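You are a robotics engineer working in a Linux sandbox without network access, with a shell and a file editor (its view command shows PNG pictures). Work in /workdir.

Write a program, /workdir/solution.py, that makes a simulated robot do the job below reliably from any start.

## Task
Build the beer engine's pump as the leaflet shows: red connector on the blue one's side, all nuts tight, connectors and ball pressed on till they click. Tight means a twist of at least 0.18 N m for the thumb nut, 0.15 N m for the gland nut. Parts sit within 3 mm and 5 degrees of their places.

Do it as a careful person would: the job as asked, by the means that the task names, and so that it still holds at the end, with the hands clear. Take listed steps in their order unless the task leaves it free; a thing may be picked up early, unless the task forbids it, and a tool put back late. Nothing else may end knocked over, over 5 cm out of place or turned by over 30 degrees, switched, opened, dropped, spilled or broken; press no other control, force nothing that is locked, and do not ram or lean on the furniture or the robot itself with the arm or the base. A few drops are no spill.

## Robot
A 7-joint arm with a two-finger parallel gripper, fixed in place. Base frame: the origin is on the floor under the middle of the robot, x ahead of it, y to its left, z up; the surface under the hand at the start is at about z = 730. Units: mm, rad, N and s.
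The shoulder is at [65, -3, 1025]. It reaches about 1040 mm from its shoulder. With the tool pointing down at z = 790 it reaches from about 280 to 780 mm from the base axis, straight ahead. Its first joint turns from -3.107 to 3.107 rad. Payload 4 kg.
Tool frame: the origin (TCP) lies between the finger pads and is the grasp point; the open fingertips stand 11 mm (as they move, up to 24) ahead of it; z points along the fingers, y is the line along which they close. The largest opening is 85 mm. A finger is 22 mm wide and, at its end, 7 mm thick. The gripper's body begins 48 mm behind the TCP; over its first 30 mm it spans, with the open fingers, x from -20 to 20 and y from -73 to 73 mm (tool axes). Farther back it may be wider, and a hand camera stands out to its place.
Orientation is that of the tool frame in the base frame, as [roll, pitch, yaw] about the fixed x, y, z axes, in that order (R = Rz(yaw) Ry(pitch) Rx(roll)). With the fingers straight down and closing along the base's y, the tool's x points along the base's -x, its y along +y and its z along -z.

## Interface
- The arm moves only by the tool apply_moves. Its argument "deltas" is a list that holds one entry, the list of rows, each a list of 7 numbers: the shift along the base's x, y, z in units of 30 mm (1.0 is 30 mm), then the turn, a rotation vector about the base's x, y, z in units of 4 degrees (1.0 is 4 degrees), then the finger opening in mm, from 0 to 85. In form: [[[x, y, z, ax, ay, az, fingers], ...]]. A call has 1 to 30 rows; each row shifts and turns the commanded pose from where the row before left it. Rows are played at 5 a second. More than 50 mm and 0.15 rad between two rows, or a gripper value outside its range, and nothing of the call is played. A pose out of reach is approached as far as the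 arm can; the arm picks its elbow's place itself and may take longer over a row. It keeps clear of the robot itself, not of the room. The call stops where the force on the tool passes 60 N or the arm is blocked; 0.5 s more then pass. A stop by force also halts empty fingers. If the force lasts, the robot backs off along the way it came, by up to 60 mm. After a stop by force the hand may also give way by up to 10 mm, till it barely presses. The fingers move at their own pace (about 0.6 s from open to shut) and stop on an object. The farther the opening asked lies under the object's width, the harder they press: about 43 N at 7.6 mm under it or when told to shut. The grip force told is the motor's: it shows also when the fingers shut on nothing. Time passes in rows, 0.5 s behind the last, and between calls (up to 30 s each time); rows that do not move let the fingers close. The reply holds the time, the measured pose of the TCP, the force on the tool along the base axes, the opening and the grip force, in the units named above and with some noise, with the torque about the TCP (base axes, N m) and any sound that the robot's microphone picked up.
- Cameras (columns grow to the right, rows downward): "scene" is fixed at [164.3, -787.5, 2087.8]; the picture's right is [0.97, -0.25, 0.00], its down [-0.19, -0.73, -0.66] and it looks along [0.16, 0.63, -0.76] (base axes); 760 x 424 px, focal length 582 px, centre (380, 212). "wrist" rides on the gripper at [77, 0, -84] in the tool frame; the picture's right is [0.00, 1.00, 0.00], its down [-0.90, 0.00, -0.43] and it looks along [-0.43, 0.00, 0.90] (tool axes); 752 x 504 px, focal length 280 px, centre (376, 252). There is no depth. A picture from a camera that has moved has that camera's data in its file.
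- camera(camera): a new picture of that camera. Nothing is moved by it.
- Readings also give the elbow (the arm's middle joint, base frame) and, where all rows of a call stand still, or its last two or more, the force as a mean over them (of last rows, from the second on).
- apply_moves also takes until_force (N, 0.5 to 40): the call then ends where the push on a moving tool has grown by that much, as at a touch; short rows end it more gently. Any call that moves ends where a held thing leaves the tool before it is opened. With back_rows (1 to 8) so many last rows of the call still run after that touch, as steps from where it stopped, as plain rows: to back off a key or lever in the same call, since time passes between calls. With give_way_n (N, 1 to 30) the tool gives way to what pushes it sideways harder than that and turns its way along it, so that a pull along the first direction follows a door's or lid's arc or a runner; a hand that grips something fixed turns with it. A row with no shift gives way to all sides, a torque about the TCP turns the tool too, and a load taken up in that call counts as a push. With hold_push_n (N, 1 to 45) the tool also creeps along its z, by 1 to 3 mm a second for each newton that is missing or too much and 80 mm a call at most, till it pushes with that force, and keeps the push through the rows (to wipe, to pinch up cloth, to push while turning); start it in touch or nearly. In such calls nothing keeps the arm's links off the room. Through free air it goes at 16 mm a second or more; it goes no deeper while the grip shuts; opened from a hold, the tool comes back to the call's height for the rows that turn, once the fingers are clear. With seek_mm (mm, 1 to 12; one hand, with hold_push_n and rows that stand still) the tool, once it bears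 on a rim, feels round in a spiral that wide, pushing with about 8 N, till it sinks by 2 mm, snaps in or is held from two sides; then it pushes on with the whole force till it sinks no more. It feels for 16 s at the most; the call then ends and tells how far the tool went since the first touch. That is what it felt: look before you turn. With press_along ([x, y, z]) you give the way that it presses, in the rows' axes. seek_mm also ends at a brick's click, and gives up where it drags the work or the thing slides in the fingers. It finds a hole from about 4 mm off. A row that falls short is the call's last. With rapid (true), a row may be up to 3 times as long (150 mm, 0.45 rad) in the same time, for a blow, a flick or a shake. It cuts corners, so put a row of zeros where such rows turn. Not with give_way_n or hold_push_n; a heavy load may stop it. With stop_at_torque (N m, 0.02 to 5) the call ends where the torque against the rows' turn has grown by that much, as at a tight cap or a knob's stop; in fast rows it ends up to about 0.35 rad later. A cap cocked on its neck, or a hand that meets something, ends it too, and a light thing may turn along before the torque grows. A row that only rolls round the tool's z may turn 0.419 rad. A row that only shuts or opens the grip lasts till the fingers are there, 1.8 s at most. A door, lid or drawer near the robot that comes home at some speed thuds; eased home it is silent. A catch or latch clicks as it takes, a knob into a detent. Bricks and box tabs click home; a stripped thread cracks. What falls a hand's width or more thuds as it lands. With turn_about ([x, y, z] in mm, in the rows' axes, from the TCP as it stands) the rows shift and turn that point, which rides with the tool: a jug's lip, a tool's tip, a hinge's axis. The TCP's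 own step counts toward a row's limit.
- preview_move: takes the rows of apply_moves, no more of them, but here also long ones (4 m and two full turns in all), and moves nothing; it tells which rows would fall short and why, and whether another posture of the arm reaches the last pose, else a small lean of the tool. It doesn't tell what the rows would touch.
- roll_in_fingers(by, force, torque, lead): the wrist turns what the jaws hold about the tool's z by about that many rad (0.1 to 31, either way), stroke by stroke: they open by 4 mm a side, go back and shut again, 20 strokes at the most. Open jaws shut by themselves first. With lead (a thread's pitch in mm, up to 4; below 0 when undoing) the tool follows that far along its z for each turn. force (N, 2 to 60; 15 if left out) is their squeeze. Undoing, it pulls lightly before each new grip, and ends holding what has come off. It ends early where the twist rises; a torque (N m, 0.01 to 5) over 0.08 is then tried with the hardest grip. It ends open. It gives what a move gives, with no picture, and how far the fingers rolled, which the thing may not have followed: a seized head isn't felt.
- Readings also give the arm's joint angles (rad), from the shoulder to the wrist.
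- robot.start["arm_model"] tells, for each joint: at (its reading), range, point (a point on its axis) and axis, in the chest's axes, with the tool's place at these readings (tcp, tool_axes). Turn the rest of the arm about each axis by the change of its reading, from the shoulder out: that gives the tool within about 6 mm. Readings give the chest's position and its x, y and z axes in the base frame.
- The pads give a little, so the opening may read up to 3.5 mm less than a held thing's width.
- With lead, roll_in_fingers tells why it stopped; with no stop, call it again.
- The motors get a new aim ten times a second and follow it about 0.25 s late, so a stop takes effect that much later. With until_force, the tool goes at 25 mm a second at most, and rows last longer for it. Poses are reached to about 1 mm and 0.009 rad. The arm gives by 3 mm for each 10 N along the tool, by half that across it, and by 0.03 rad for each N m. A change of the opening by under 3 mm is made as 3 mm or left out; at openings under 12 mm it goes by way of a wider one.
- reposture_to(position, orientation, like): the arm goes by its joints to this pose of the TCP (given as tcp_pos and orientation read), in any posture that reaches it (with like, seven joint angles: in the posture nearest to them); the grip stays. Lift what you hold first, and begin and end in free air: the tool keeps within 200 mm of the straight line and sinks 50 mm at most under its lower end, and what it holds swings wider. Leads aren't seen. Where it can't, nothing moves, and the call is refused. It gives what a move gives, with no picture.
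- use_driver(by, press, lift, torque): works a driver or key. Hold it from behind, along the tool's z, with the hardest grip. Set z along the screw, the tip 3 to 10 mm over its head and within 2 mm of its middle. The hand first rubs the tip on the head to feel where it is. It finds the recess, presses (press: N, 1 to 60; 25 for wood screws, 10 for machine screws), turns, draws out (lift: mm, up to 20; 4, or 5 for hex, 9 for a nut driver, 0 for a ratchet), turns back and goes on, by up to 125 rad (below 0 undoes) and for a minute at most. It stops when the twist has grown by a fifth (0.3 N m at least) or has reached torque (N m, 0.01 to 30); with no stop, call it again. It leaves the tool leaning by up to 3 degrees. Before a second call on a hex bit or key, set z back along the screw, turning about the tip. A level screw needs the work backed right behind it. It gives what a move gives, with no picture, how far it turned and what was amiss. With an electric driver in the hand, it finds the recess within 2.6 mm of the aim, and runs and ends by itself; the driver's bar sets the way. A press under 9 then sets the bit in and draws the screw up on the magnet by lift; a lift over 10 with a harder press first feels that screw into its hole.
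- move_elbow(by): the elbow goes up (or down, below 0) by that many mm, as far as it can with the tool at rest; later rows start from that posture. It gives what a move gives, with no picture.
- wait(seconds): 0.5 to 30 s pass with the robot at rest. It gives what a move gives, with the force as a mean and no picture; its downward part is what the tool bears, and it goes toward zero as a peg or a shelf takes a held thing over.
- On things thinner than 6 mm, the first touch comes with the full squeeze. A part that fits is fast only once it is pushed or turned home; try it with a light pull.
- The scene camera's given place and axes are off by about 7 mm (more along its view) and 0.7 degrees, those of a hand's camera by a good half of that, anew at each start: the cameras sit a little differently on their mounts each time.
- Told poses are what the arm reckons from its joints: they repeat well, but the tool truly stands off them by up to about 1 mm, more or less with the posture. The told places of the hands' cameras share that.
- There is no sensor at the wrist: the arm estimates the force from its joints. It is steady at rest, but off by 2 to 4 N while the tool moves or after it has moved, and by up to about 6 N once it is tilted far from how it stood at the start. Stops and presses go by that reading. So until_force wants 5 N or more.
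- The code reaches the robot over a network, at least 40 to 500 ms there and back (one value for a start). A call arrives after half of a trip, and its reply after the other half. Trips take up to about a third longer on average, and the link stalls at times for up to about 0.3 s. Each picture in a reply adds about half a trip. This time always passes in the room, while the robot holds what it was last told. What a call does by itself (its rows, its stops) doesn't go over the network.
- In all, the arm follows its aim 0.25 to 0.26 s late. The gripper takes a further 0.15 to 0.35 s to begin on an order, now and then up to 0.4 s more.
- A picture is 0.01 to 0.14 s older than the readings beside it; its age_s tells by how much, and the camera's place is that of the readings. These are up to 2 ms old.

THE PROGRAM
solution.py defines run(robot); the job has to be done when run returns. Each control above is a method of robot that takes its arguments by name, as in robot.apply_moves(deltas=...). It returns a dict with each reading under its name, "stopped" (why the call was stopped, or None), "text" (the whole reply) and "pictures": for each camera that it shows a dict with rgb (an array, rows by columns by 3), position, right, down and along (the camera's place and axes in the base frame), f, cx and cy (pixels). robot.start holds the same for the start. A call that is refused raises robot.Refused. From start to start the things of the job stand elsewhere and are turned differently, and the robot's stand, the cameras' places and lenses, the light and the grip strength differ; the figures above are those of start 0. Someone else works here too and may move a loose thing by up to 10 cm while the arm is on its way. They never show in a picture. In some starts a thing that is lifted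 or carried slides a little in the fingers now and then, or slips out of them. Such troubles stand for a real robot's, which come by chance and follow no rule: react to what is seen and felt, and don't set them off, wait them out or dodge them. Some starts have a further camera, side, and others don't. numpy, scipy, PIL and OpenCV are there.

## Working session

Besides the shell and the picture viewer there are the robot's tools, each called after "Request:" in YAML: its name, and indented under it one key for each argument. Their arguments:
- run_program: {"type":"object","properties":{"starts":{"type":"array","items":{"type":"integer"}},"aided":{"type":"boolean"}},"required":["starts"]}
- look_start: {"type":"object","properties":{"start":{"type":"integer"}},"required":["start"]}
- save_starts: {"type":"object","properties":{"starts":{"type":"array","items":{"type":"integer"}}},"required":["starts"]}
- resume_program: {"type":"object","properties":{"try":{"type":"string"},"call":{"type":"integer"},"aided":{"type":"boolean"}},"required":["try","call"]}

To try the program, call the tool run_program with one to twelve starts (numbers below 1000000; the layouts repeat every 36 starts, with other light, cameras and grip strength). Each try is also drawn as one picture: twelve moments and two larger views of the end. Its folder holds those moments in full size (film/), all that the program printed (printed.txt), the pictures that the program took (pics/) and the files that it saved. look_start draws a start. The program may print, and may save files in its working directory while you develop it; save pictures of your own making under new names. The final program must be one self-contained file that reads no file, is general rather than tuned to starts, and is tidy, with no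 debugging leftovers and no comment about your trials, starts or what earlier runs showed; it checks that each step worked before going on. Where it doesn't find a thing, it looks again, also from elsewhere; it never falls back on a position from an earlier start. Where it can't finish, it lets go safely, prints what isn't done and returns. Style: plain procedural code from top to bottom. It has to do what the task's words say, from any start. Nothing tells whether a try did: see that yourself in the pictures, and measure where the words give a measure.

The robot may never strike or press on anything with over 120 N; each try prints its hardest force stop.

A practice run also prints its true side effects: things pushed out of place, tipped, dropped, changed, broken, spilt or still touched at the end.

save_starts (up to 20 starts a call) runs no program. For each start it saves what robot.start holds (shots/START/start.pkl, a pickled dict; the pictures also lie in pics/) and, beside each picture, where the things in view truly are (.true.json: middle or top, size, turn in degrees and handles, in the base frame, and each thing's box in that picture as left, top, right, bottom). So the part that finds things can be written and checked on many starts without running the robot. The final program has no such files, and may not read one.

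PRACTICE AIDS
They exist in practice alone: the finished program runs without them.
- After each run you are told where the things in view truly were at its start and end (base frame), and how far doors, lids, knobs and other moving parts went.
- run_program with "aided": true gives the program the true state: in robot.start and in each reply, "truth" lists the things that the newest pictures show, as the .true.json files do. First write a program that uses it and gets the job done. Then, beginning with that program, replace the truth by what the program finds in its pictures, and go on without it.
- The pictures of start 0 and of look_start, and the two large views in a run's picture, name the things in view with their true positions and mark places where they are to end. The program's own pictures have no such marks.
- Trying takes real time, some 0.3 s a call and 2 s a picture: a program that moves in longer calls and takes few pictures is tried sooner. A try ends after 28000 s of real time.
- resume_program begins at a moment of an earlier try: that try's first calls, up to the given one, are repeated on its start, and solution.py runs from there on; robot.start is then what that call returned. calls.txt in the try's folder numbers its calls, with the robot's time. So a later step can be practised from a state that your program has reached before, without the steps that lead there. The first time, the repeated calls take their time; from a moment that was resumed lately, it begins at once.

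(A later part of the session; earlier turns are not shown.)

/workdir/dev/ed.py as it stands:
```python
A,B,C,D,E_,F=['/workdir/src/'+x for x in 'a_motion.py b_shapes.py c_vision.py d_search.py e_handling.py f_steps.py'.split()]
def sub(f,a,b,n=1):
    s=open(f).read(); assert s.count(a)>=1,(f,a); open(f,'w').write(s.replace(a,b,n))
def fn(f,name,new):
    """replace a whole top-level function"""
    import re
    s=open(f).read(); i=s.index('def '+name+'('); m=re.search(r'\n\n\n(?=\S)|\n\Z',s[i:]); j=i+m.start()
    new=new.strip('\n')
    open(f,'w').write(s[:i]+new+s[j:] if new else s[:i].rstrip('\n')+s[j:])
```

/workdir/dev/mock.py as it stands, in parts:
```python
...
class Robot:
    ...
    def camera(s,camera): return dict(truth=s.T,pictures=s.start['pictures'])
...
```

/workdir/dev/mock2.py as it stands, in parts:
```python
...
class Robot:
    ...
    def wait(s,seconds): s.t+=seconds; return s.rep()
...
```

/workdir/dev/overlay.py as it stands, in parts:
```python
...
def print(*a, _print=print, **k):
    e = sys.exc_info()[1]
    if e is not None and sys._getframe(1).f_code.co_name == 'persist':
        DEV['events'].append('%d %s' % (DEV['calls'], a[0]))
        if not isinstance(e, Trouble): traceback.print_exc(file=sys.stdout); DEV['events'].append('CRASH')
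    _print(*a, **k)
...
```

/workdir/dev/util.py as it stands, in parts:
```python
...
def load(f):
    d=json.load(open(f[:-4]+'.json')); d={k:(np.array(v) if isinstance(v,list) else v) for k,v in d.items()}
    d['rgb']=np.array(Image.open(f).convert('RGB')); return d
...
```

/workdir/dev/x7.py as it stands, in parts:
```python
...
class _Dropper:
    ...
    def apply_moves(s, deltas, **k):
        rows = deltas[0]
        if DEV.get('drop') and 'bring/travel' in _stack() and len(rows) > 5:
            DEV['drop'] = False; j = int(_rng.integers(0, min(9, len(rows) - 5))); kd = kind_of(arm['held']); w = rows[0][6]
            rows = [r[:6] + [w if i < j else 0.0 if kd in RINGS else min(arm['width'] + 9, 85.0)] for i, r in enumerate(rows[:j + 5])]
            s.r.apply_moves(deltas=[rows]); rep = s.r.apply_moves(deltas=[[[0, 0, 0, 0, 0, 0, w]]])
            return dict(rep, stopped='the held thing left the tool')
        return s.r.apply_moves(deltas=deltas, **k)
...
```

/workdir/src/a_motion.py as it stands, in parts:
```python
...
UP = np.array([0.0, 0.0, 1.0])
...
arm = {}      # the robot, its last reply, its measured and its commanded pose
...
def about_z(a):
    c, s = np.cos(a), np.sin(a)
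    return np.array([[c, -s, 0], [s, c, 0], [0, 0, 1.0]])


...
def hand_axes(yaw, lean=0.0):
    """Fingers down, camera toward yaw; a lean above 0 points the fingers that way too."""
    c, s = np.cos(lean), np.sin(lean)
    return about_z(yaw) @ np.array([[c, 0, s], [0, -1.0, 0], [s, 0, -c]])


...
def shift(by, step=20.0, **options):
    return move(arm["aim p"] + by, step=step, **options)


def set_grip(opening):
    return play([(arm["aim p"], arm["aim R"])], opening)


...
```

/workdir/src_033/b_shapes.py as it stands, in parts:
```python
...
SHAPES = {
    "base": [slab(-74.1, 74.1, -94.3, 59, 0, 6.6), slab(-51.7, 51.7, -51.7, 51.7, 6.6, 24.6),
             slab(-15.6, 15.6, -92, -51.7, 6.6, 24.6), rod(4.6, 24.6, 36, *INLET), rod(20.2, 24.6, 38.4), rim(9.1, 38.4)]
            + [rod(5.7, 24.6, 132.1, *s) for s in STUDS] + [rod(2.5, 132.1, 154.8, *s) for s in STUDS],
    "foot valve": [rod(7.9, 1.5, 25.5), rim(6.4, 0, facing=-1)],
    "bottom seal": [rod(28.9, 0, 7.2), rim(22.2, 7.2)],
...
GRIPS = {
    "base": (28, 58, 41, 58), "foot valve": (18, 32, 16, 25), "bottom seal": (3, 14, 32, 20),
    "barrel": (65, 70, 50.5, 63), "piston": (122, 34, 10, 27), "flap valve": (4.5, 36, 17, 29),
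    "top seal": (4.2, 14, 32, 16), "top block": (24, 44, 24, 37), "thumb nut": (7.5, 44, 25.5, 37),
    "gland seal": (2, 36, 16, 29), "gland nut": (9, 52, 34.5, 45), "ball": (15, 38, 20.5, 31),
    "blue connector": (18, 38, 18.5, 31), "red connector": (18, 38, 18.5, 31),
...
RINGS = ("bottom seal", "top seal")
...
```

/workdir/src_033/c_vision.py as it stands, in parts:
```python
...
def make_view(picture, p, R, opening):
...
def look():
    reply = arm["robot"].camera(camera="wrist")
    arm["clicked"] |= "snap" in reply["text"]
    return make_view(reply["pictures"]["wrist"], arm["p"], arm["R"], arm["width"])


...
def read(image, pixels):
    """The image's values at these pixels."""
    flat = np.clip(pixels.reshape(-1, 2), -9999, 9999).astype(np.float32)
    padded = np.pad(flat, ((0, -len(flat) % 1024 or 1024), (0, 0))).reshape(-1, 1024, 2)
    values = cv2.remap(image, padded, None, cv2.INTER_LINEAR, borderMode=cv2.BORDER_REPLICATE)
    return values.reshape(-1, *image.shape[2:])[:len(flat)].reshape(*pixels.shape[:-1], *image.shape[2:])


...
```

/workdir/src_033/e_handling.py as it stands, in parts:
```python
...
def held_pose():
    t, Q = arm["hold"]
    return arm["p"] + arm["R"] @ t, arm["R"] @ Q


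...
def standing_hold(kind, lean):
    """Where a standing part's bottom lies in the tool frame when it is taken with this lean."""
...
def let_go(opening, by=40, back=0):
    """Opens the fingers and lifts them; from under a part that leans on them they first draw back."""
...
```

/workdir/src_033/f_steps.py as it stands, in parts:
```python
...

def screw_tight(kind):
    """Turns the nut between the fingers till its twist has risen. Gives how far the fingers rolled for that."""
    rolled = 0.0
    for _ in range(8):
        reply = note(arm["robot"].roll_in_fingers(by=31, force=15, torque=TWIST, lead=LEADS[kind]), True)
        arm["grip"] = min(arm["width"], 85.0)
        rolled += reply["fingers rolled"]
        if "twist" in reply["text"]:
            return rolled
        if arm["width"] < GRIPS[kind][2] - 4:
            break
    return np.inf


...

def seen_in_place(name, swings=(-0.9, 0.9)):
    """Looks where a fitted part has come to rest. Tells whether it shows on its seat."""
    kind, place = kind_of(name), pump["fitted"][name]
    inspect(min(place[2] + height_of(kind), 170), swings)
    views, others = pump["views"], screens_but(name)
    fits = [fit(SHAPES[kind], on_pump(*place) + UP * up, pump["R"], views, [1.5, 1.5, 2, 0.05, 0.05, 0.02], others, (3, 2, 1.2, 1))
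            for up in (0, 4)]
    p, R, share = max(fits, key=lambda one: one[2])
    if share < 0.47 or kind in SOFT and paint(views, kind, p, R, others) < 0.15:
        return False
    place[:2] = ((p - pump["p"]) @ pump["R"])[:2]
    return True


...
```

View /tmp/a.png

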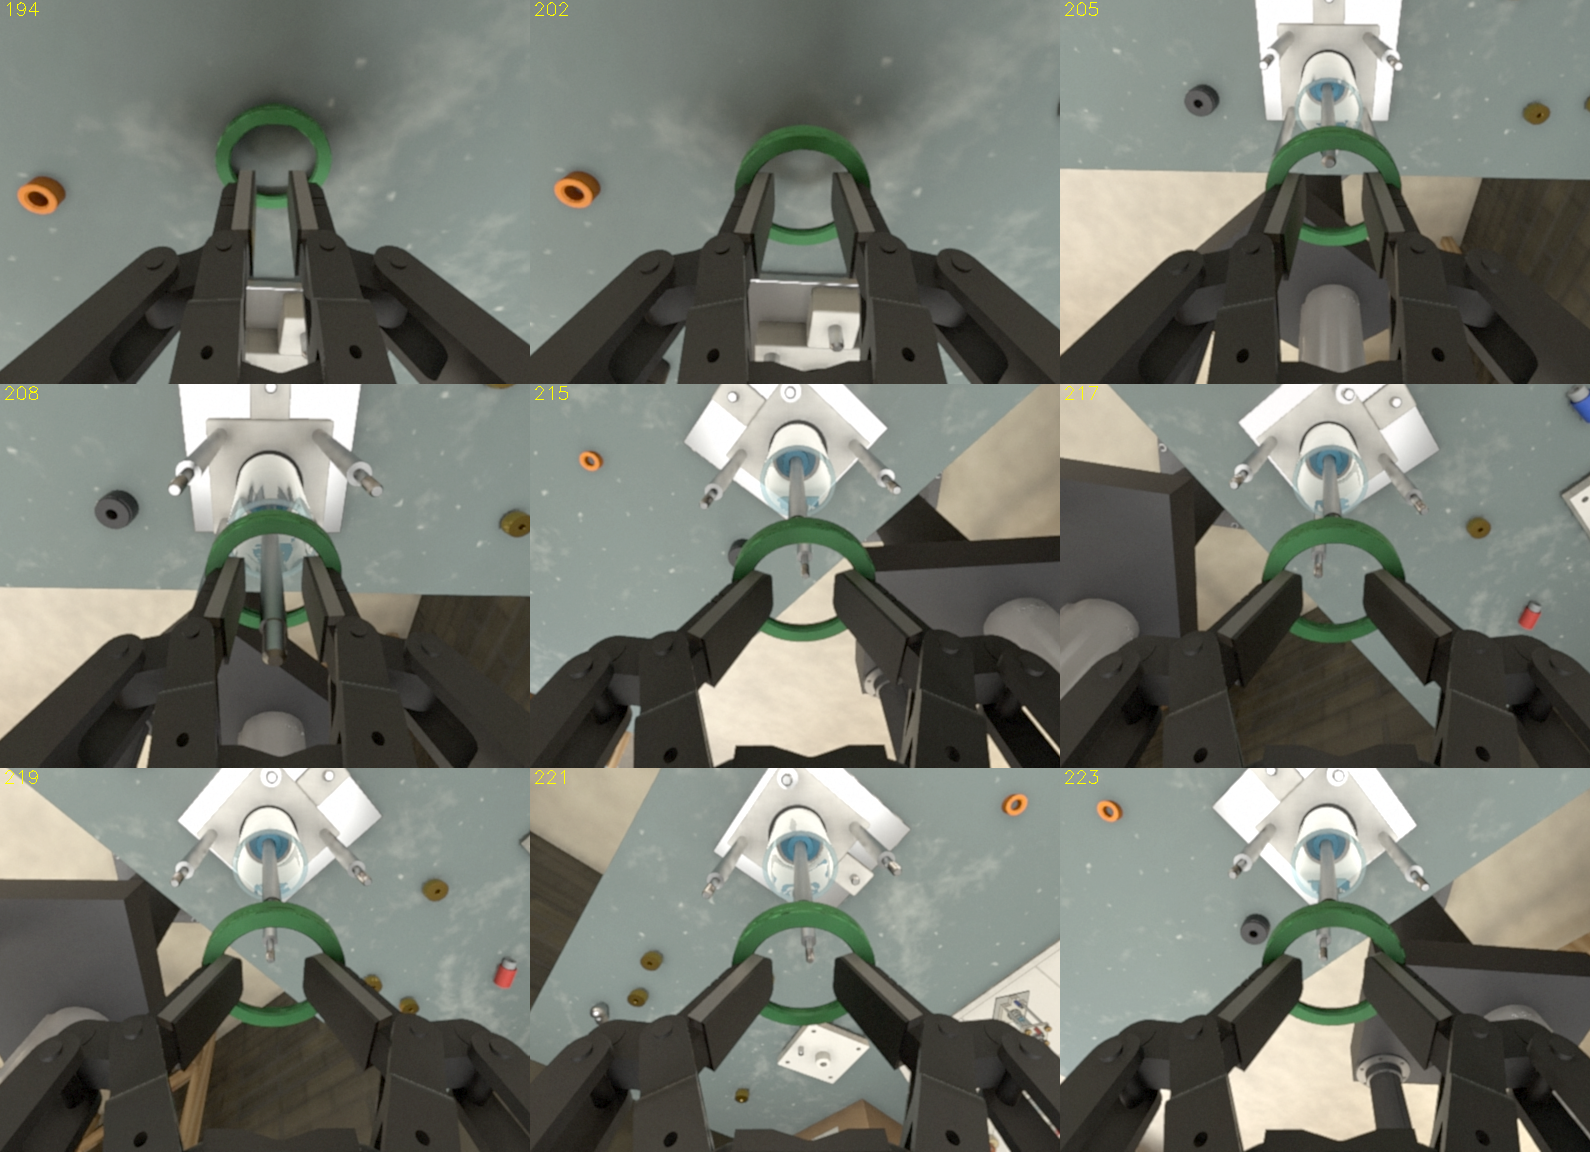

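```bash
cd /workdir; cat > solution.py <<'E'
def run(robot):
    print(robot.start["text"])
    robot.camera(camera="wrist")
    print(robot.apply_moves(deltas=[[[0,0,25/30,0,0,0,16]]])["text"])
    robot.camera(camera="wrist")
    print(robot.wait(seconds=1)["text"])
    robot.camera(camera="wrist")
    print(robot.apply_moves(deltas=[[[0,0,25/30,0,0,0,16]]])["text"])
    robot.camera(camera="wrist")
E
```

```text
(no output)
```

Request:
resume_program:
  try: "033_start1045"
  call: 212

```text
start 1045: the program ran to its end; ended at 308 s after 7 calls; force stops 0; side effects: eng collar is still touched; picture: runs/034_start1045/film.png
truly, at the start (base frame, mm): pump base middle [343.0, 310.0, 808.0], turned 136.0 degrees; foot valve middle [425.0, 386.0, 743.0], turned -149.0 degrees; bottom seal middle [37.0, 542.0, 734.0], turned 17.0 degrees; pump barrel middle [191.0, 566.0, 777.0], turned 42.0 degrees; piston middle [91.0, 616.0, 810.0], turned 85.0 degrees; flap valve middle [112.0, 421.0, 736.0], turned -109.0 degrees; top seal middle [443.0, 457.0, 734.0], turned 31.0 degrees; top block middle [678.0, 299.0, 747.0], turned -36.0 degrees; gland seal middle [330.0, 523.0, 734.0], turned -104.0 degrees; thumb nut middle [539.0, 47.0, 737.0], turned -151.0 degrees; thumb nut middle [787.0, 148.0, 737.0], turned 140.0 degrees; thumb nut middle [527.0, 232.0, 737.0], turned -133.0 degrees; thumb nut middle [478.0, 88.0, 737.0], turned 137.0 degrees; gland nut middle [201.0, 375.0, 741.0], turned 65.0 degrees; rod ball middle [563.0, -20.0, 739.0], turned -102.0 degrees; inlet connector middle [578.0, 382.0, 739.0], turned -118.0 degrees
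truly, at the end (base frame, mm): pump base middle [343.0, 310.0, 808.0], turned 136.0 degrees; bottom seal middle [331.0, 297.0, 760.0], turned -37.0 degrees; pump barrel middle [331.0, 298.0, 811.0], turned 7.0 degrees; piston middle [330.0, 299.0, 851.0], turned 41.0 degrees; flap valve middle [331.0, 299.0, 799.0], turned -150.0 degrees; top seal middle [327.0, 302.0, 909.0], turned 27.0 degrees; top block middle [678.0, 299.0, 747.0], turned -36.0 degrees; gland seal middle [330.0, 523.0, 734.0], turned -104.0 degrees; thumb nut middle [539.0, 47.0, 737.0], turned -151.0 degrees; thumb nut middle [787.0, 148.0, 737.0], turned 140.0 degrees; thumb nut middle [527.0, 232.0, 737.0], turned -133.0 degrees; thumb nut middle [478.0, 88.0, 737.0], turned 137.0 degrees; gland nut middle [201.0, 375.0, 741.0], turned 65.0 degrees; rod ball middle [563.0, -20.0, 739.0], turned -102.0 degrees; inlet connector middle [578.0, 382.0, 739.0], turned -118.0 degrees; outlet connector middle [657.0, 111.0, 739.0], turned -176.0 degrees
time: 304.1
tcp_pos: [330.7, 298.9, 882.3]
orientation: [3.14, 0.002, 0.812]
wrist_force: [0.6, -0.9, 3.1]
mean force: [0.34, -0.81, 2.61]
moment: [-0.12, 0.16, -0.02]
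gripper_width: 15.5
grip_force: 0.6
joint angles: [1.203, 0.456, 0.51, 1.911, -0.288, 0.848, 0.267]
elbow: [133.0, 173.1, 1400.9]
joints allow a turn about the tool's z of: [4.189, -4.189]
chest position: [0.2, 0.1, 1024.7]
chest axes: [[1.0, 0.0, 0.0], [0.0, 1.0, 0.0], [0.0, 0.0, 1.0]]
time: 305.0
tcp_pos: [330.3, 298.6, 906.6]
orientation: [-3.142, 0.002, 0.812]
wrist_force: [0.4, -0.8, 0.0]
moment: [0.1, 0.21, -0.23]
gripper_width: 15.5
grip_force: 0.0
joint angles: [1.216, 0.412, 0.522, 1.88, -0.255, 0.916, 0.237]
elbow: [126.0, 159.0, 1409.1]
joints allow a turn about the tool's z of: [4.189, -4.189]
chest position: [0.2, 0.1, 1024.7]
chest axes: [[1.0, 0.0, 0.0], [0.0, 1.0, 0.0], [0.0, 0.0, 1.0]]
time: 306.8
tcp_pos: [330.3, 298.8, 906.3]
orientation: [-3.142, 0.003, 0.812]
wrist_force: [0.4, -1.0, -0.1]
mean force: [0.51, -0.93, -0.2]
moment: [0.12, 0.2, -0.23]
gripper_width: 15.5
grip_force: 0.1
joint angles: [1.215, 0.414, 0.522, 1.878, -0.255, 0.918, 0.239]
elbow: [126.0, 159.0, 1409.1]
chest position: [0.2, 0.1, 1024.7]
chest axes: [[1.0, 0.0, 0.0], [0.0, 1.0, 0.0], [0.0, 0.0, 1.0]]
time: 307.8
tcp_pos: [330.7, 299.0, 932.0]
orientation: [3.141, -0.003, 0.813]
wrist_force: [0.6, -1.3, 0.6]
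moment: [0.11, 0.19, -0.15]
gripper_width: 15.5
grip_force: 0.1
joint angles: [1.227, 0.372, 0.531, 1.841, -0.223, 0.984, 0.211]
elbow: [118.1, 144.0, 1415.7]
joints allow a turn about the tool's z of: [4.189, -4.189]
chest position: [0.2, 0.1, 1024.7]
chest axes: [[1.0, 0.0, 0.0], [0.0, 1.0, 0.0], [0.0, 0.0, 1.0]]
```

```bash
cd /workdir; cp solution_033.py solution.py; ls -t runs | head -2; grep -h -A1 "feel_in/lower" runs/03[12]_*/out.txt | grep -B1 "let_go/set_grip" | grep -B1 " w 1[3-9]" | grep -A1 "w 3[0-9]" | cut -c1-130 | head -60
```

```text
034_start1045
033_start1074
  248 389s feel_in/lower  until_force=6 ('part', array([ -1.33,   0.9 , 124.5 ])) F [ 0.4 -1.   3.5] w 33.2 0.1 q [-0.07  0.06  1.
  249 390s let_go/set_grip   ('tcp', array([386. , 451.7, 884.6])) F [ 0.7 -1.1  3.5] w 16.5 0.0 q [-0.07  0.06  1.09 -0.11] [0.91
--
  226 321s feel_in/lower  until_force=6 ('part', array([  0.16,   1.29, 124.3 ])) F [0.4 1.  1.2] w 33.3 0.1 q [-0.19  0.11  0.87 
  227 322s let_go/set_grip   ('tcp', array([367.1, 306.9, 883.5])) F [0.5 0.9 1.3] w 15.5 0.2 q [-0.19  0.11  0.87 -0.1 ] [0.64 0.
--
  204 282s feel_in/lower  until_force=6 ('part', array([ -0.96,   0.24, 123.9 ])) F [ 0.5 -0.1  0. ] w 32.3 0.1 q [-0.02  0.01  0.
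  205 284s let_go/set_grip   ('tcp', array([434.6, 285.7, 883.1])) F [-0.4  0.4 -0.6] w 15.6 0.0 q [-0.02  0.01  0.92  0.07] [0.64
--
  745 1151s feel_in/lower  until_force=6 ('part', array([ -1.41,  -1.17, 124.1 ])) F [-1.1  0.1 -0.1] w 32.3 0.1 q [-0.01  0.01  0
  746 1153s let_go/set_grip   ('tcp', array([491.1,  48. , 882.3])) F [-1.3  0.1  0.3] w 15.5 0.2 q [-0.01  0.01  0.86  0.02] [0.1
--
  334 664s feel_in/lower  until_force=6 ('part', array([ -2.06,  -1.11, 124.7 ])) F [-2.   1.7  3.4] w 33.2 0.0 q [ 0.14 -0.11  1.
  335 666s let_go/set_grip   ('tcp', array([441.6, 430.7, 883.4])) F [-1.5  0.6  0.6] w 16.4 0.0 q [ 0.14 -0.1   1.12  0.06] [0.92
--
  199 301s feel_in/lower  until_force=6 ('part', array([  0.82,   1.22, 125.3 ])) F [ 3.7 -0.3  4.5] w 32.8 0.0 q [ 0.09 -0.07  1.
  200 303s let_go/set_grip   ('tcp', array([517.6, 404.9, 882.3])) F [1.  1.3 2.3] w 16.4 0.2 q [ 0.09 -0.07  1.21  0.28] [0.76 0.
--
  279 405s feel_in/lower  until_force=6 ('part', array([ -1.02,   0.78, 124.81])) F [-0.3 -0.7  1.4] w 33.3 0.1 q [-0.16  0.13  1.
  280 406s let_go/set_grip   ('tcp', array([430.5, 427.1, 883.5])) F [-0.3 -0.7  1.5] w 15.5 0.0 q [-0.16  0.13  1.11  0.  ] [0.77
--
  230 382s feel_in/lower  until_force=6 ('part', array([ -0.22,   1.38, 124.2 ])) F [-0.4  0.   2.2] w 32.8 0.0 q [ 0.09 -0.07  1.
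  231 384s let_go/set_grip   ('tcp', array([397.1, 398. , 882.8])) F [ 0.3 -0.1  4.1] w 16.4 0.0 q [ 0.09 -0.07  1.01 -0.01] [0.92
--
  97 175s feel_in/lower  until_force=6 ('part', array([-0.42,  0.63, 36.9 ])) F [-2.8  0.5  1.8] w 32.9 0.1 q [ 0.26 -0.26  0.75 -
  98 177s let_go/set_grip   ('tcp', array([432.9, 315.2, 795.3])) F [-1.  -0.6  3.2] w 19.1 0.1 q [ 0.26 -0.26  0.75 -0.26] [0.86 
--
  243 404s feel_in/lower  until_force=6 ('part', array([ -0.67,   1.07, 124.5 ])) F [-1.4  2.   0.7] w 33.1 0.0 q [ 0.13 -0.09  0.
  244 406s let_go/set_grip   ('tcp', array([433.1, 316. , 883.5])) F [-1.4  1.9  0.8] w 16.3 0.1 q [ 0.13 -0.09  0.95 -0.24] [0.78
--
  256 351s feel_in/lower  until_force=6 ('part', array([  0.81,   1.05, 123.6 ])) F [ 0.1 -1.3  1.1] w 33.2 0.1 q [-0.03  0.03  1.
  257 352s let_go/set_grip   ('tcp', array([441.9, 502.1, 882.2])) F [ 0.4 -0.7  0.6] w 15.6 0.1 q [-0.03  0.03  1.28 -0.03] [0.91
--
  233 336s feel_in/lower  until_force=6 ('part', array([  0.76,  -1.68, 123.6 ])) F [ 0.3 -1.7  1.7] w 33.1 0.0 q [-0.19  0.14  1.
  234 337s let_go/set_grip   ('tcp', array([565.3,  92.7, 882.4])) F [ 0.3 -1.3  0.3] w 16.4 0.1 q [-0.19  0.14  1.   -0.17] [0.06
--
  109 204s feel_in/lower  until_force=6 ('part', array([ 1.23, -0.39, 37.6 ])) F [-3.3 -1.4  2.4] w 33.2 0.1 q [ 0.09 -0.09  0.98 
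  110 205s let_go/set_grip   ('tcp', array([503.9, 394.1, 794.9])) F [-3.1 -2.6  3.3] w 19.2 0.1 q [ 0.09 -0.09  0.98  0.04] [0.77
--
  91 151s feel_in/lower  until_force=6 ('part', array([ 1.11, -0.26, 37.  ])) F [-1.4 -1.4  1.7] w 32.8 0.0 q [-0.06  0.06  0.61 -
  92 152s let_go/set_grip   ('tcp', array([489.5,  50.8, 794.5])) F [ 0.3 -0.7  0.9] w 19.2 0.1 q [-0.05  0.06  0.61 -0.04] [0.08 
--
  218 335s feel_in/lower  until_force=6 ('part', array([  0.45,  -1.14, 124.1 ])) F [-0.7  0.  -0.2] w 33.2 0.1 q [-0.06  0.04  0.
  219 336s let_go/set_grip   ('tcp', array([490.8,  49.7, 881.9])) F [-0.7  0.  -0.2] w 15.5 0.1 q [-0.06  0.03  0.86 -0.01] [0.07
--
  203 352s feel_in/lower  until_force=6 ('part', array([  1.64,   0.73, 124.7 ])) F [-1.4 -2.6 -0.1] w 32.8 0.1 q [ 0.22 -0.18  1.
  204 354s let_go/set_grip   ('tcp', array([503. , 394.8, 882.2])) F [-1.  -1.9 -1.3] w 16.0 0.1 q [ 0.22 -0.18  1.18  0.09] [0.83
--
  88 154s feel_in/lower  until_force=6 ('part', array([ 0.73,  0.92, 37.2 ])) F [ 0.4 -0.5  1.5] w 32.4 0.1 q [ 0.21 -0.2   0.87  
  89 155s let_go/set_grip   ('tcp', array([ 597.2, -122.3,  795. ])) F [ 0.3 -0.4  3. ] w 18.5 0.0 q [ 0.21 -0.2   0.88  0.35] [-0
--
  190 307s feel_in/lower  until_force=6 ('part', array([  0.35,   1.52, 124.8 ])) F [-2.2  1.1  1.1] w 32.9 0.0 q [ 0.2  -0.15  1.
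  191 309s let_go/set_grip   ('tcp', array([ 597.3, -121.7,  882. ])) F [-2.4  1.1  1.7] w 15.6 0.1 q [ 0.2  -0.15  1.08  0.14] [-
--
  283 387s feel_in/lower  until_force=6 ('part', array([ -0.47,   0.67, 124.7 ])) F [-1.7  0.6  0.2] w 32.9 0.1 q [ 0.15 -0.12  1.
  284 389s let_go/set_grip   ('tcp', array([472.3, 480.8, 882.2])) F [-1.7  0.6 -0.2] w 16.3 0.2 q [ 0.15 -0.12  1.3  -0.03] [0.92
--
  200 298s feel_in/lower  until_force=6 ('part', array([ -0.04,   0.94, 124.9 ])) F [-0.9 -0.3 -0.2] w 32.4 0.0 q [-0.07  0.05  1.
  201 300s let_go/set_grip   ('tcp', array([356.8, 549.1, 882.2])) F [-0.8 -0.5  0.7] w 15.6 0.1 q [-0.07  0.05  1.24 -0.12] [1.04
--
```

```bash
cd /workdir; python3 - <<'E'
import glob,cv2,numpy as np,os
f=sorted(glob.glob('runs/034_start1045/pics/*wrist.png')); print(f)
ims=[]
for a in f[-4:]:
    im=cv2.imread(a); im=(255*(im/255.)**.6).astype(np.uint8)[200:440,256:496]; ims.append(cv2.resize(im,None,fx=3,fy=3,interpolation=cv2.INTER_CUBIC))
cv2.imwrite('/tmp/a.png',np.vstack([np.hstack(ims[:2]),np.hstack(ims[2:])]))
E
```

```text
['runs/034_start1045/pics/246_wrist.png', 'runs/034_start1045/pics/248_wrist.png', 'runs/034_start1045/pics/250_wrist.png', 'runs/034_start1045/pics/252_wrist.png']
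```

View /tmp/a.png

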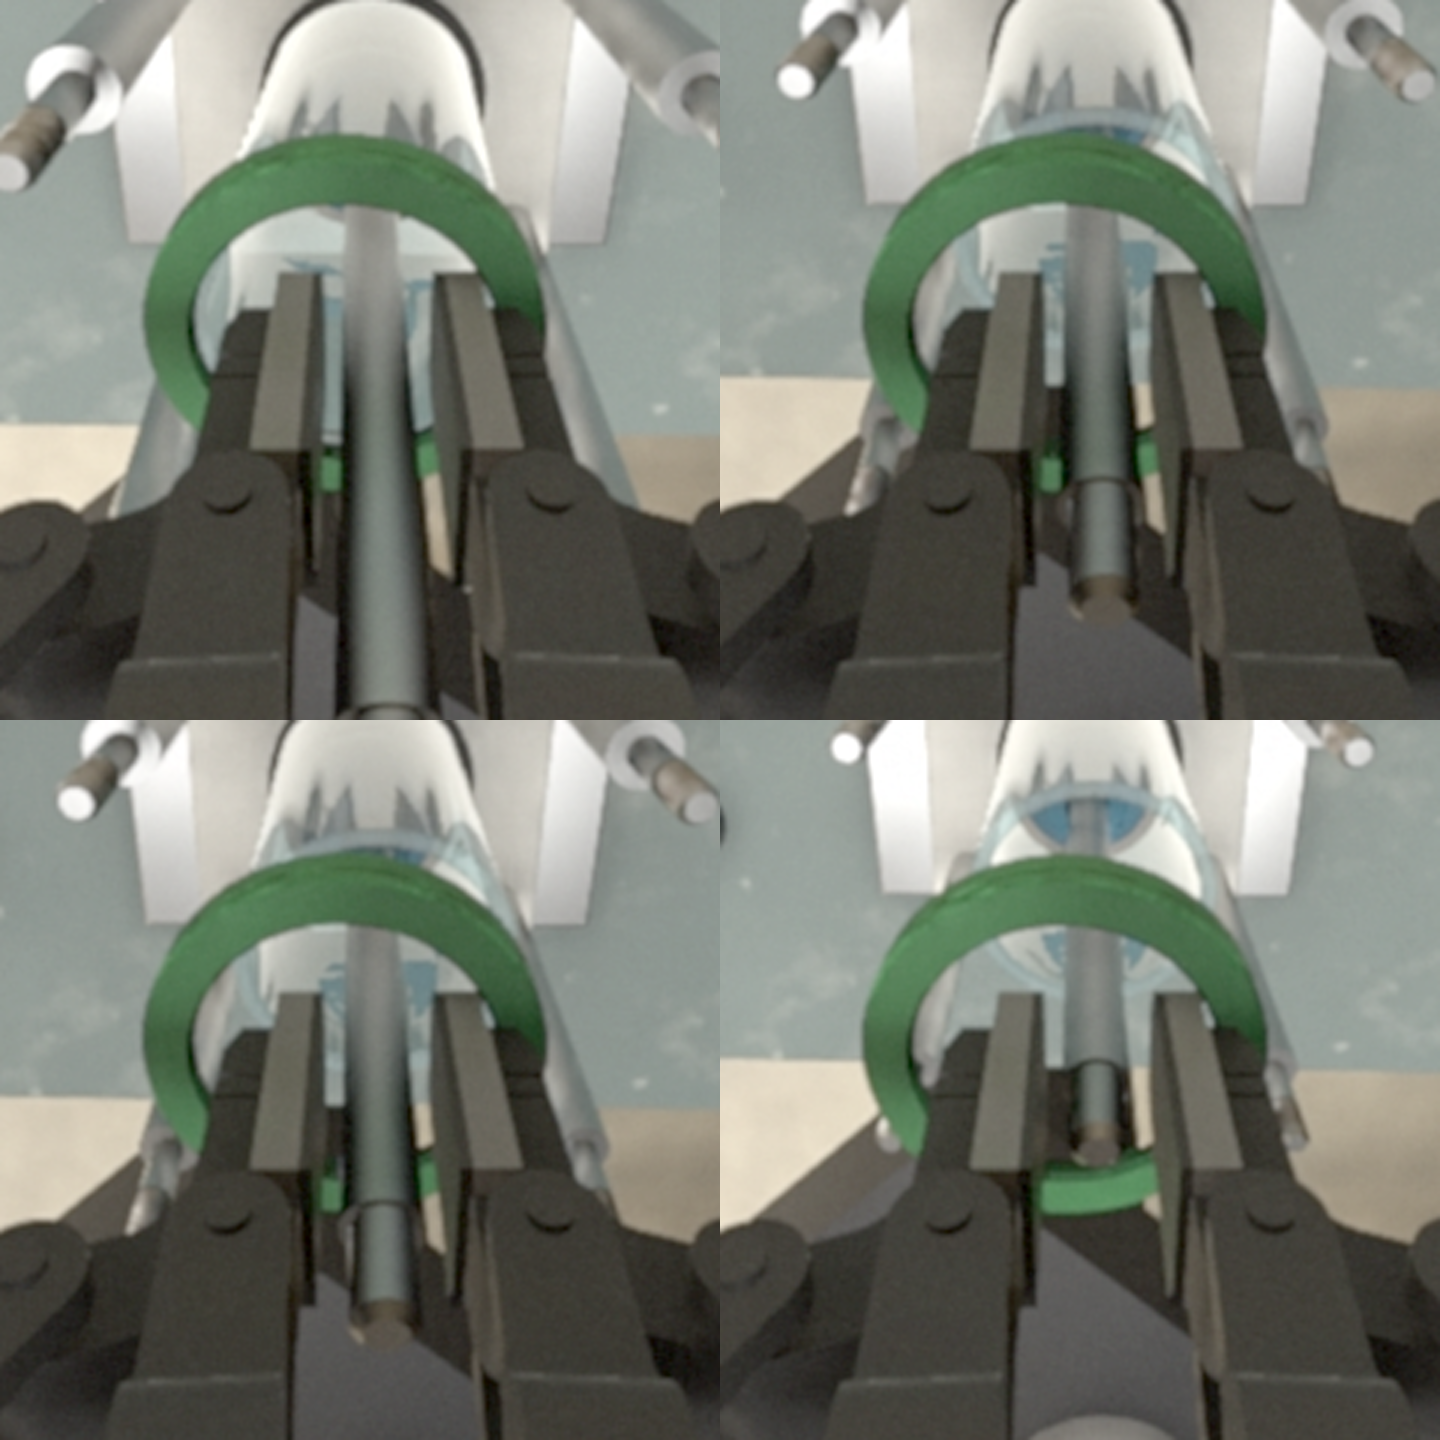

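```bash
cd /workdir; cat > solution.py <<'E'
import numpy as np
def run(robot):
    def go(tag, rows, **k):
        r = robot.apply_moves(deltas=[rows], **k); print(tag, r["time"], r["tcp_pos"], r["wrist_force"], r["gripper_width"], r["grip_force"], r["stopped"]); return r
    def dz(d, g, n=1): return [[0,0,d/30/n,0,0,0,g]]*n
    go('rise', dz(25,16)); robot.camera(camera="wrist")
    go('spread', dz(0,32))
    go('lower', dz(-29,32,10), until_force=8); robot.camera(camera="wrist")
    go('shut', dz(0,16)); robot.camera(camera="wrist")
    go('rise', dz(25,16)); robot.camera(camera="wrist")
E
cat > dev/t53.py <<'E'
import glob,cv2,numpy as np,os,sys
d=sorted(glob.glob('/workdir/runs/*'),key=os.path.getmtime)[-1]
f=sorted(glob.glob(d+'/pics/*wrist.png')); print(d,len(f))
ims=[]
for a in f[-6:]:
    im=cv2.imread(a); im=(255*(im/255.)**.6).astype(np.uint8)[180:420,256:496]; ims.append(cv2.resize(im,None,fx=2,fy=2,interpolation=cv2.INTER_CUBIC))
while len(ims)%3: ims.append(ims[0]*0)
cv2.imwrite('/tmp/a.png',np.vstack([np.hstack(ims[i:i+3]) for i in range(0,len(ims),3)]))
E
```

```text
(no output)
```

Request:
resume_program:
  try: "033_start1045"
  call: 212

```text
start 1045: the program ran to its end; ended at 312 s after 9 calls; force stops 0; side effects: none; picture: runs/035_start1045/film.png
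truly, at the start (base frame, mm): pump base middle [343.0, 310.0, 808.0], turned 136.0 degrees; foot valve middle [425.0, 386.0, 743.0], turned -149.0 degrees; bottom seal middle [37.0, 542.0, 734.0], turned 17.0 degrees; pump barrel middle [191.0, 566.0, 777.0], turned 42.0 degrees; piston middle [91.0, 616.0, 810.0], turned 85.0 degrees; flap valve middle [112.0, 421.0, 736.0], turned -109.0 degrees; top seal middle [443.0, 457.0, 734.0], turned 31.0 degrees; top block middle [678.0, 299.0, 747.0], turned -36.0 degrees; gland seal middle [330.0, 523.0, 734.0], turned -104.0 degrees; thumb nut middle [539.0, 47.0, 737.0], turned -151.0 degrees; thumb nut middle [787.0, 148.0, 737.0], turned 140.0 degrees; thumb nut middle [527.0, 232.0, 737.0], turned -133.0 degrees; thumb nut middle [478.0, 88.0, 737.0], turned 137.0 degrees; gland nut middle [201.0, 375.0, 741.0], turned 65.0 degrees; rod ball middle [563.0, -20.0, 739.0], turned -102.0 degrees; inlet connector middle [578.0, 382.0, 739.0], turned -118.0 degrees
truly, at the end (base frame, mm): pump base middle [343.0, 310.0, 808.0], turned 136.0 degrees; bottom seal middle [331.0, 297.0, 760.0], turned -37.0 degrees; pump barrel middle [330.0, 298.0, 811.0], turned 7.0 degrees; piston middle [330.0, 299.0, 851.0], turned 41.0 degrees; flap valve middle [331.0, 299.0, 799.0], turned -150.0 degrees; top seal middle [330.0, 298.0, 857.0], turned 27.0 degrees; top block middle [678.0, 299.0, 747.0], turned -36.0 degrees; gland seal middle [330.0, 523.0, 734.0], turned -104.0 degrees; thumb nut middle [539.0, 47.0, 737.0], turned -151.0 degrees; thumb nut middle [787.0, 148.0, 737.0], turned 140.0 degrees; thumb nut middle [527.0, 232.0, 737.0], turned -133.0 degrees; thumb nut middle [478.0, 88.0, 737.0], turned 137.0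 degrees; gland nut middle [201.0, 375.0, 741.0], turned 65.0 degrees; rod ball middle [563.0, -20.0, 739.0], turned -102.0 degrees; inlet connector middle [578.0, 382.0, 739.0], turned -118.0 degrees; outlet connector middle [657.0, 111.0, 739.0], turned -176.0 degrees
rise 304.9 [331.1, 298.5, 906.2] [0.0, -0.1, -0.1] 15.5 0.1 None
spread 306.2 [330.9, 298.5, 906.0] [0.0, 0.0, -0.1] 31.7 0.1 None
lower 309.0 [330.4, 299.5, 882.4] [0.0, -1.2, -0.5] 31.7 0.1 stopped in row 10: the force on the tool changed by as much as was asked; the commanded pose now lies on the row's line, as far along as the tool got
shut 310.8 [330.4, 299.5, 882.4] [0.2, -1.0, -0.7] 16.5 0.0 None
rise 311.7 [330.0, 298.9, 907.6] [0.1, -0.7, -1.4] 16.5 0.1 None
```

```bash
cd /workdir; cp solution_033.py solution.py; python3 dev/t53.py
```

```text
/workdir/runs/035_start1045 4
```

View /tmp/a.png

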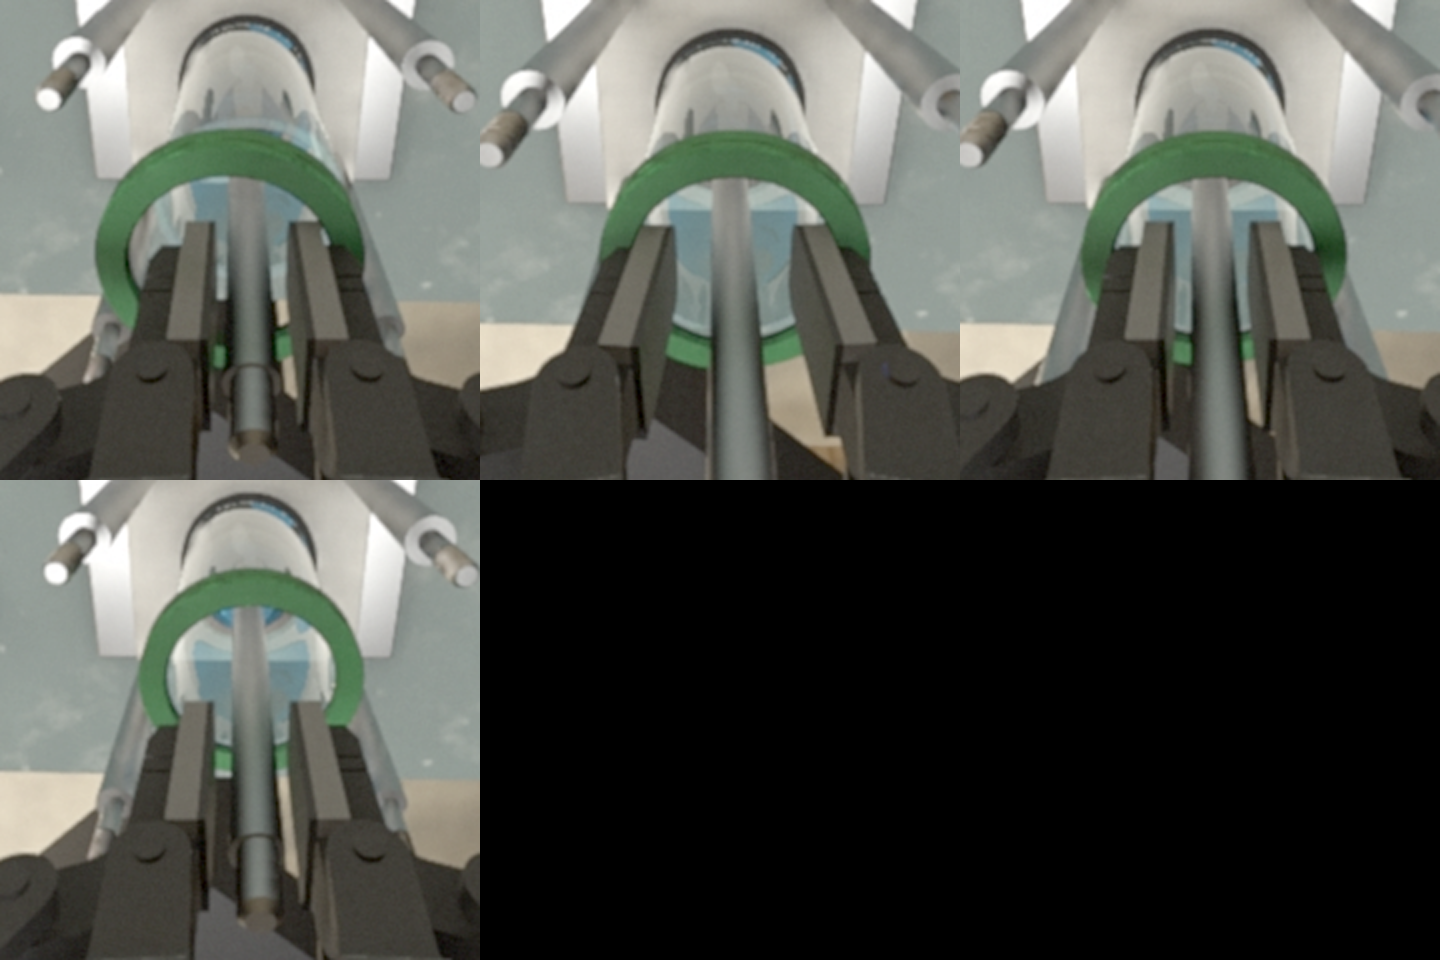

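```bash
cd /workdir; python3 - <<'E'
exec(open('/workdir/dev/ed.py').read())
sub(F,'''def seen_in_place(''','''def ring_clings(kind, view):
    """Whether a rubber ring that was let go shows on the raised fingers rather than below them."""
    p, R = held_pose()
    raised, below = (max(fit(SHAPES[kind], p - UP * down + arm["R"][:, 1] * side, R, [view], [2, 2, 2, 0, 0, 0])[2]
                         for side in (-6, 0, 6)) for down in (0, 28))
    return raised > max(below, 0.5)


def shed_ring(kind):
    """A rubber ring may cling to one finger and come up with it. Then it is spread and set down anew."""
    for _ in range(4):
        if not ring_clings(kind, look()):
            break
        set_grip(GRIPS[kind][2])
        shift(-UP * 28, step=3, until_force=8)
        let_go(GRIPS[kind][3], 25)


def seen_in_place(''')
sub(F,'''        screw_tight(kind)
    let_go(GRIPS[kind][3], 25)
''','''        screw_tight(kind)
    let_go(GRIPS[kind][3], 25)
    if kind in RINGS:
        shed_ring(kind)
''')
E
cat > dev/t54.py <<'E'
exec(open('/workdir/dev/vt.py').read())
def vw(a,w):
    pic=load(a); ax=np.c_[pic['right'],pic['down'],pic['along']]; c,s=np.cos(.445),np.sin(.445)
    R=ax@np.array([[0,-c,-s],[1,0,0],[0,-s,c]]).T; u,_,vt=np.linalg.svd(R); R=u@vt
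    p=np.array(pic['position'])-R@[77,0,-84]; arm.update(p=p,R=R,width=w); return make_view(pic,p,R,w)
f=sorted(glob.glob('/workdir/runs/033_start1045/pics/*wrist.png'))[1:]
close=[vw(a,85) for a in f[10:17]]
R=about_z(np.radians(136)); p=np.array([343,310,730.])+R@[0,18.5,0]
print(fit(SHAPES['base'],p,R,close,[10,10,0,0,0,.1],reaches=(8,6,4,3,2,1.5,1.2,1),trim=True)[::2],arm['trim'])
_f=fit
def fit(*a,**k):
    r=_f(*a,**k); print('%.2f'%r[2],end=' '); return r
for a in sorted(glob.glob('/workdir/runs/03[45]_start1045/pics/*wrist.png')):
    v=vw(a,16); arm['hold']=standing_hold('top seal',0),hand_axes(0).T
    print(a[-30:],arm['p'],end=' '); print(ring_clings('top seal',v))
E
python3 dev/t54.py
```

```text
(array([329.75, 297.45, 730.  ]), 0.7935633708231243) [-3.35 -1.81  4.63  0.29  1.45 -1.23]
4_start1045/pics/246_wrist.png [330.3  299.07 882.71] 0.75 0.33 0.35 0.34 0.33 0.32 True
4_start1045/pics/248_wrist.png [330.01 298.51 906.85] 0.73 0.33 0.32 0.39 0.42 0.35 True
4_start1045/pics/250_wrist.png [330.1  298.52 906.61] 0.74 0.32 0.37 0.38 0.44 0.34 True
4_start1045/pics/252_wrist.png [330.42 299.09 932.36] 0.85 0.37 0.30 0.44 0.45 0.36 True
5_start1045/pics/248_wrist.png [330.7  299.05 906.47] 0.76 0.40 0.32 0.37 0.39 0.32 True
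5_start1045/pics/251_wrist.png [329.85 299.74 882.71] 0.34 0.78 0.31 0.31 0.26 0.33 True
5_start1045/pics/253_wrist.png [329.85 299.65 882.7 ] 0.32 0.76 0.33 0.32 0.30 0.35 True
5_start1045/pics/255_wrist.png [329.62 299.12 908.01] 0.34 0.41 0.31 0.32 0.74 0.36 False
```

```bash
cd /workdir; python3 - <<'E'
exec(open('/workdir/dev/ed.py').read())
sub(F,"for side in (-6, 0, 6)) for down","for side in range(-9, 10, 3)) for down")
E
python3 dev/t54.py | awk '{print $1,$NF}'; cat src/[a-f]_*.py > solution.py; cp solution.py solution_036.py; diff solution_033.py solution.py; python3 -c "import solution"
```

```text
(array([329.75, -1.23]
4_start1045/pics/246_wrist.png True
4_start1045/pics/248_wrist.png True
4_start1045/pics/250_wrist.png True
4_start1045/pics/252_wrist.png True
5_start1045/pics/248_wrist.png True
5_start1045/pics/251_wrist.png True
5_start1045/pics/253_wrist.png True
5_start1045/pics/255_wrist.png False
1609a1610,1627
> def ring_clings(kind, view):
>     """Whether a rubber ring that was let go shows on the raised fingers rather than below them."""
>     p, R = held_pose()
>     raised, below = (max(fit(SHAPES[kind], p - UP * down + arm["R"][:, 1] * side, R, [view], [2, 2, 2, 0, 0, 0])[2]
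>                          for side in range(-9, 10, 3)) for down in (0, 28))
>     return raised > max(below, 0.5)
> 
> 
> def shed_ring(kind):
>     """A rubber ring may cling to one finger and come up with it. Then it is spread and set down anew."""
>     for _ in range(4):
>         if not ring_clings(kind, look()):
>             break
>         set_grip(GRIPS[kind][2])
>         shift(-UP * 28, step=3, until_force=8)
>         let_go(GRIPS[kind][3], 25)
> 
> 
1699a1718,1719
>     if kind in RINGS:
>         shed_ring(kind)
```

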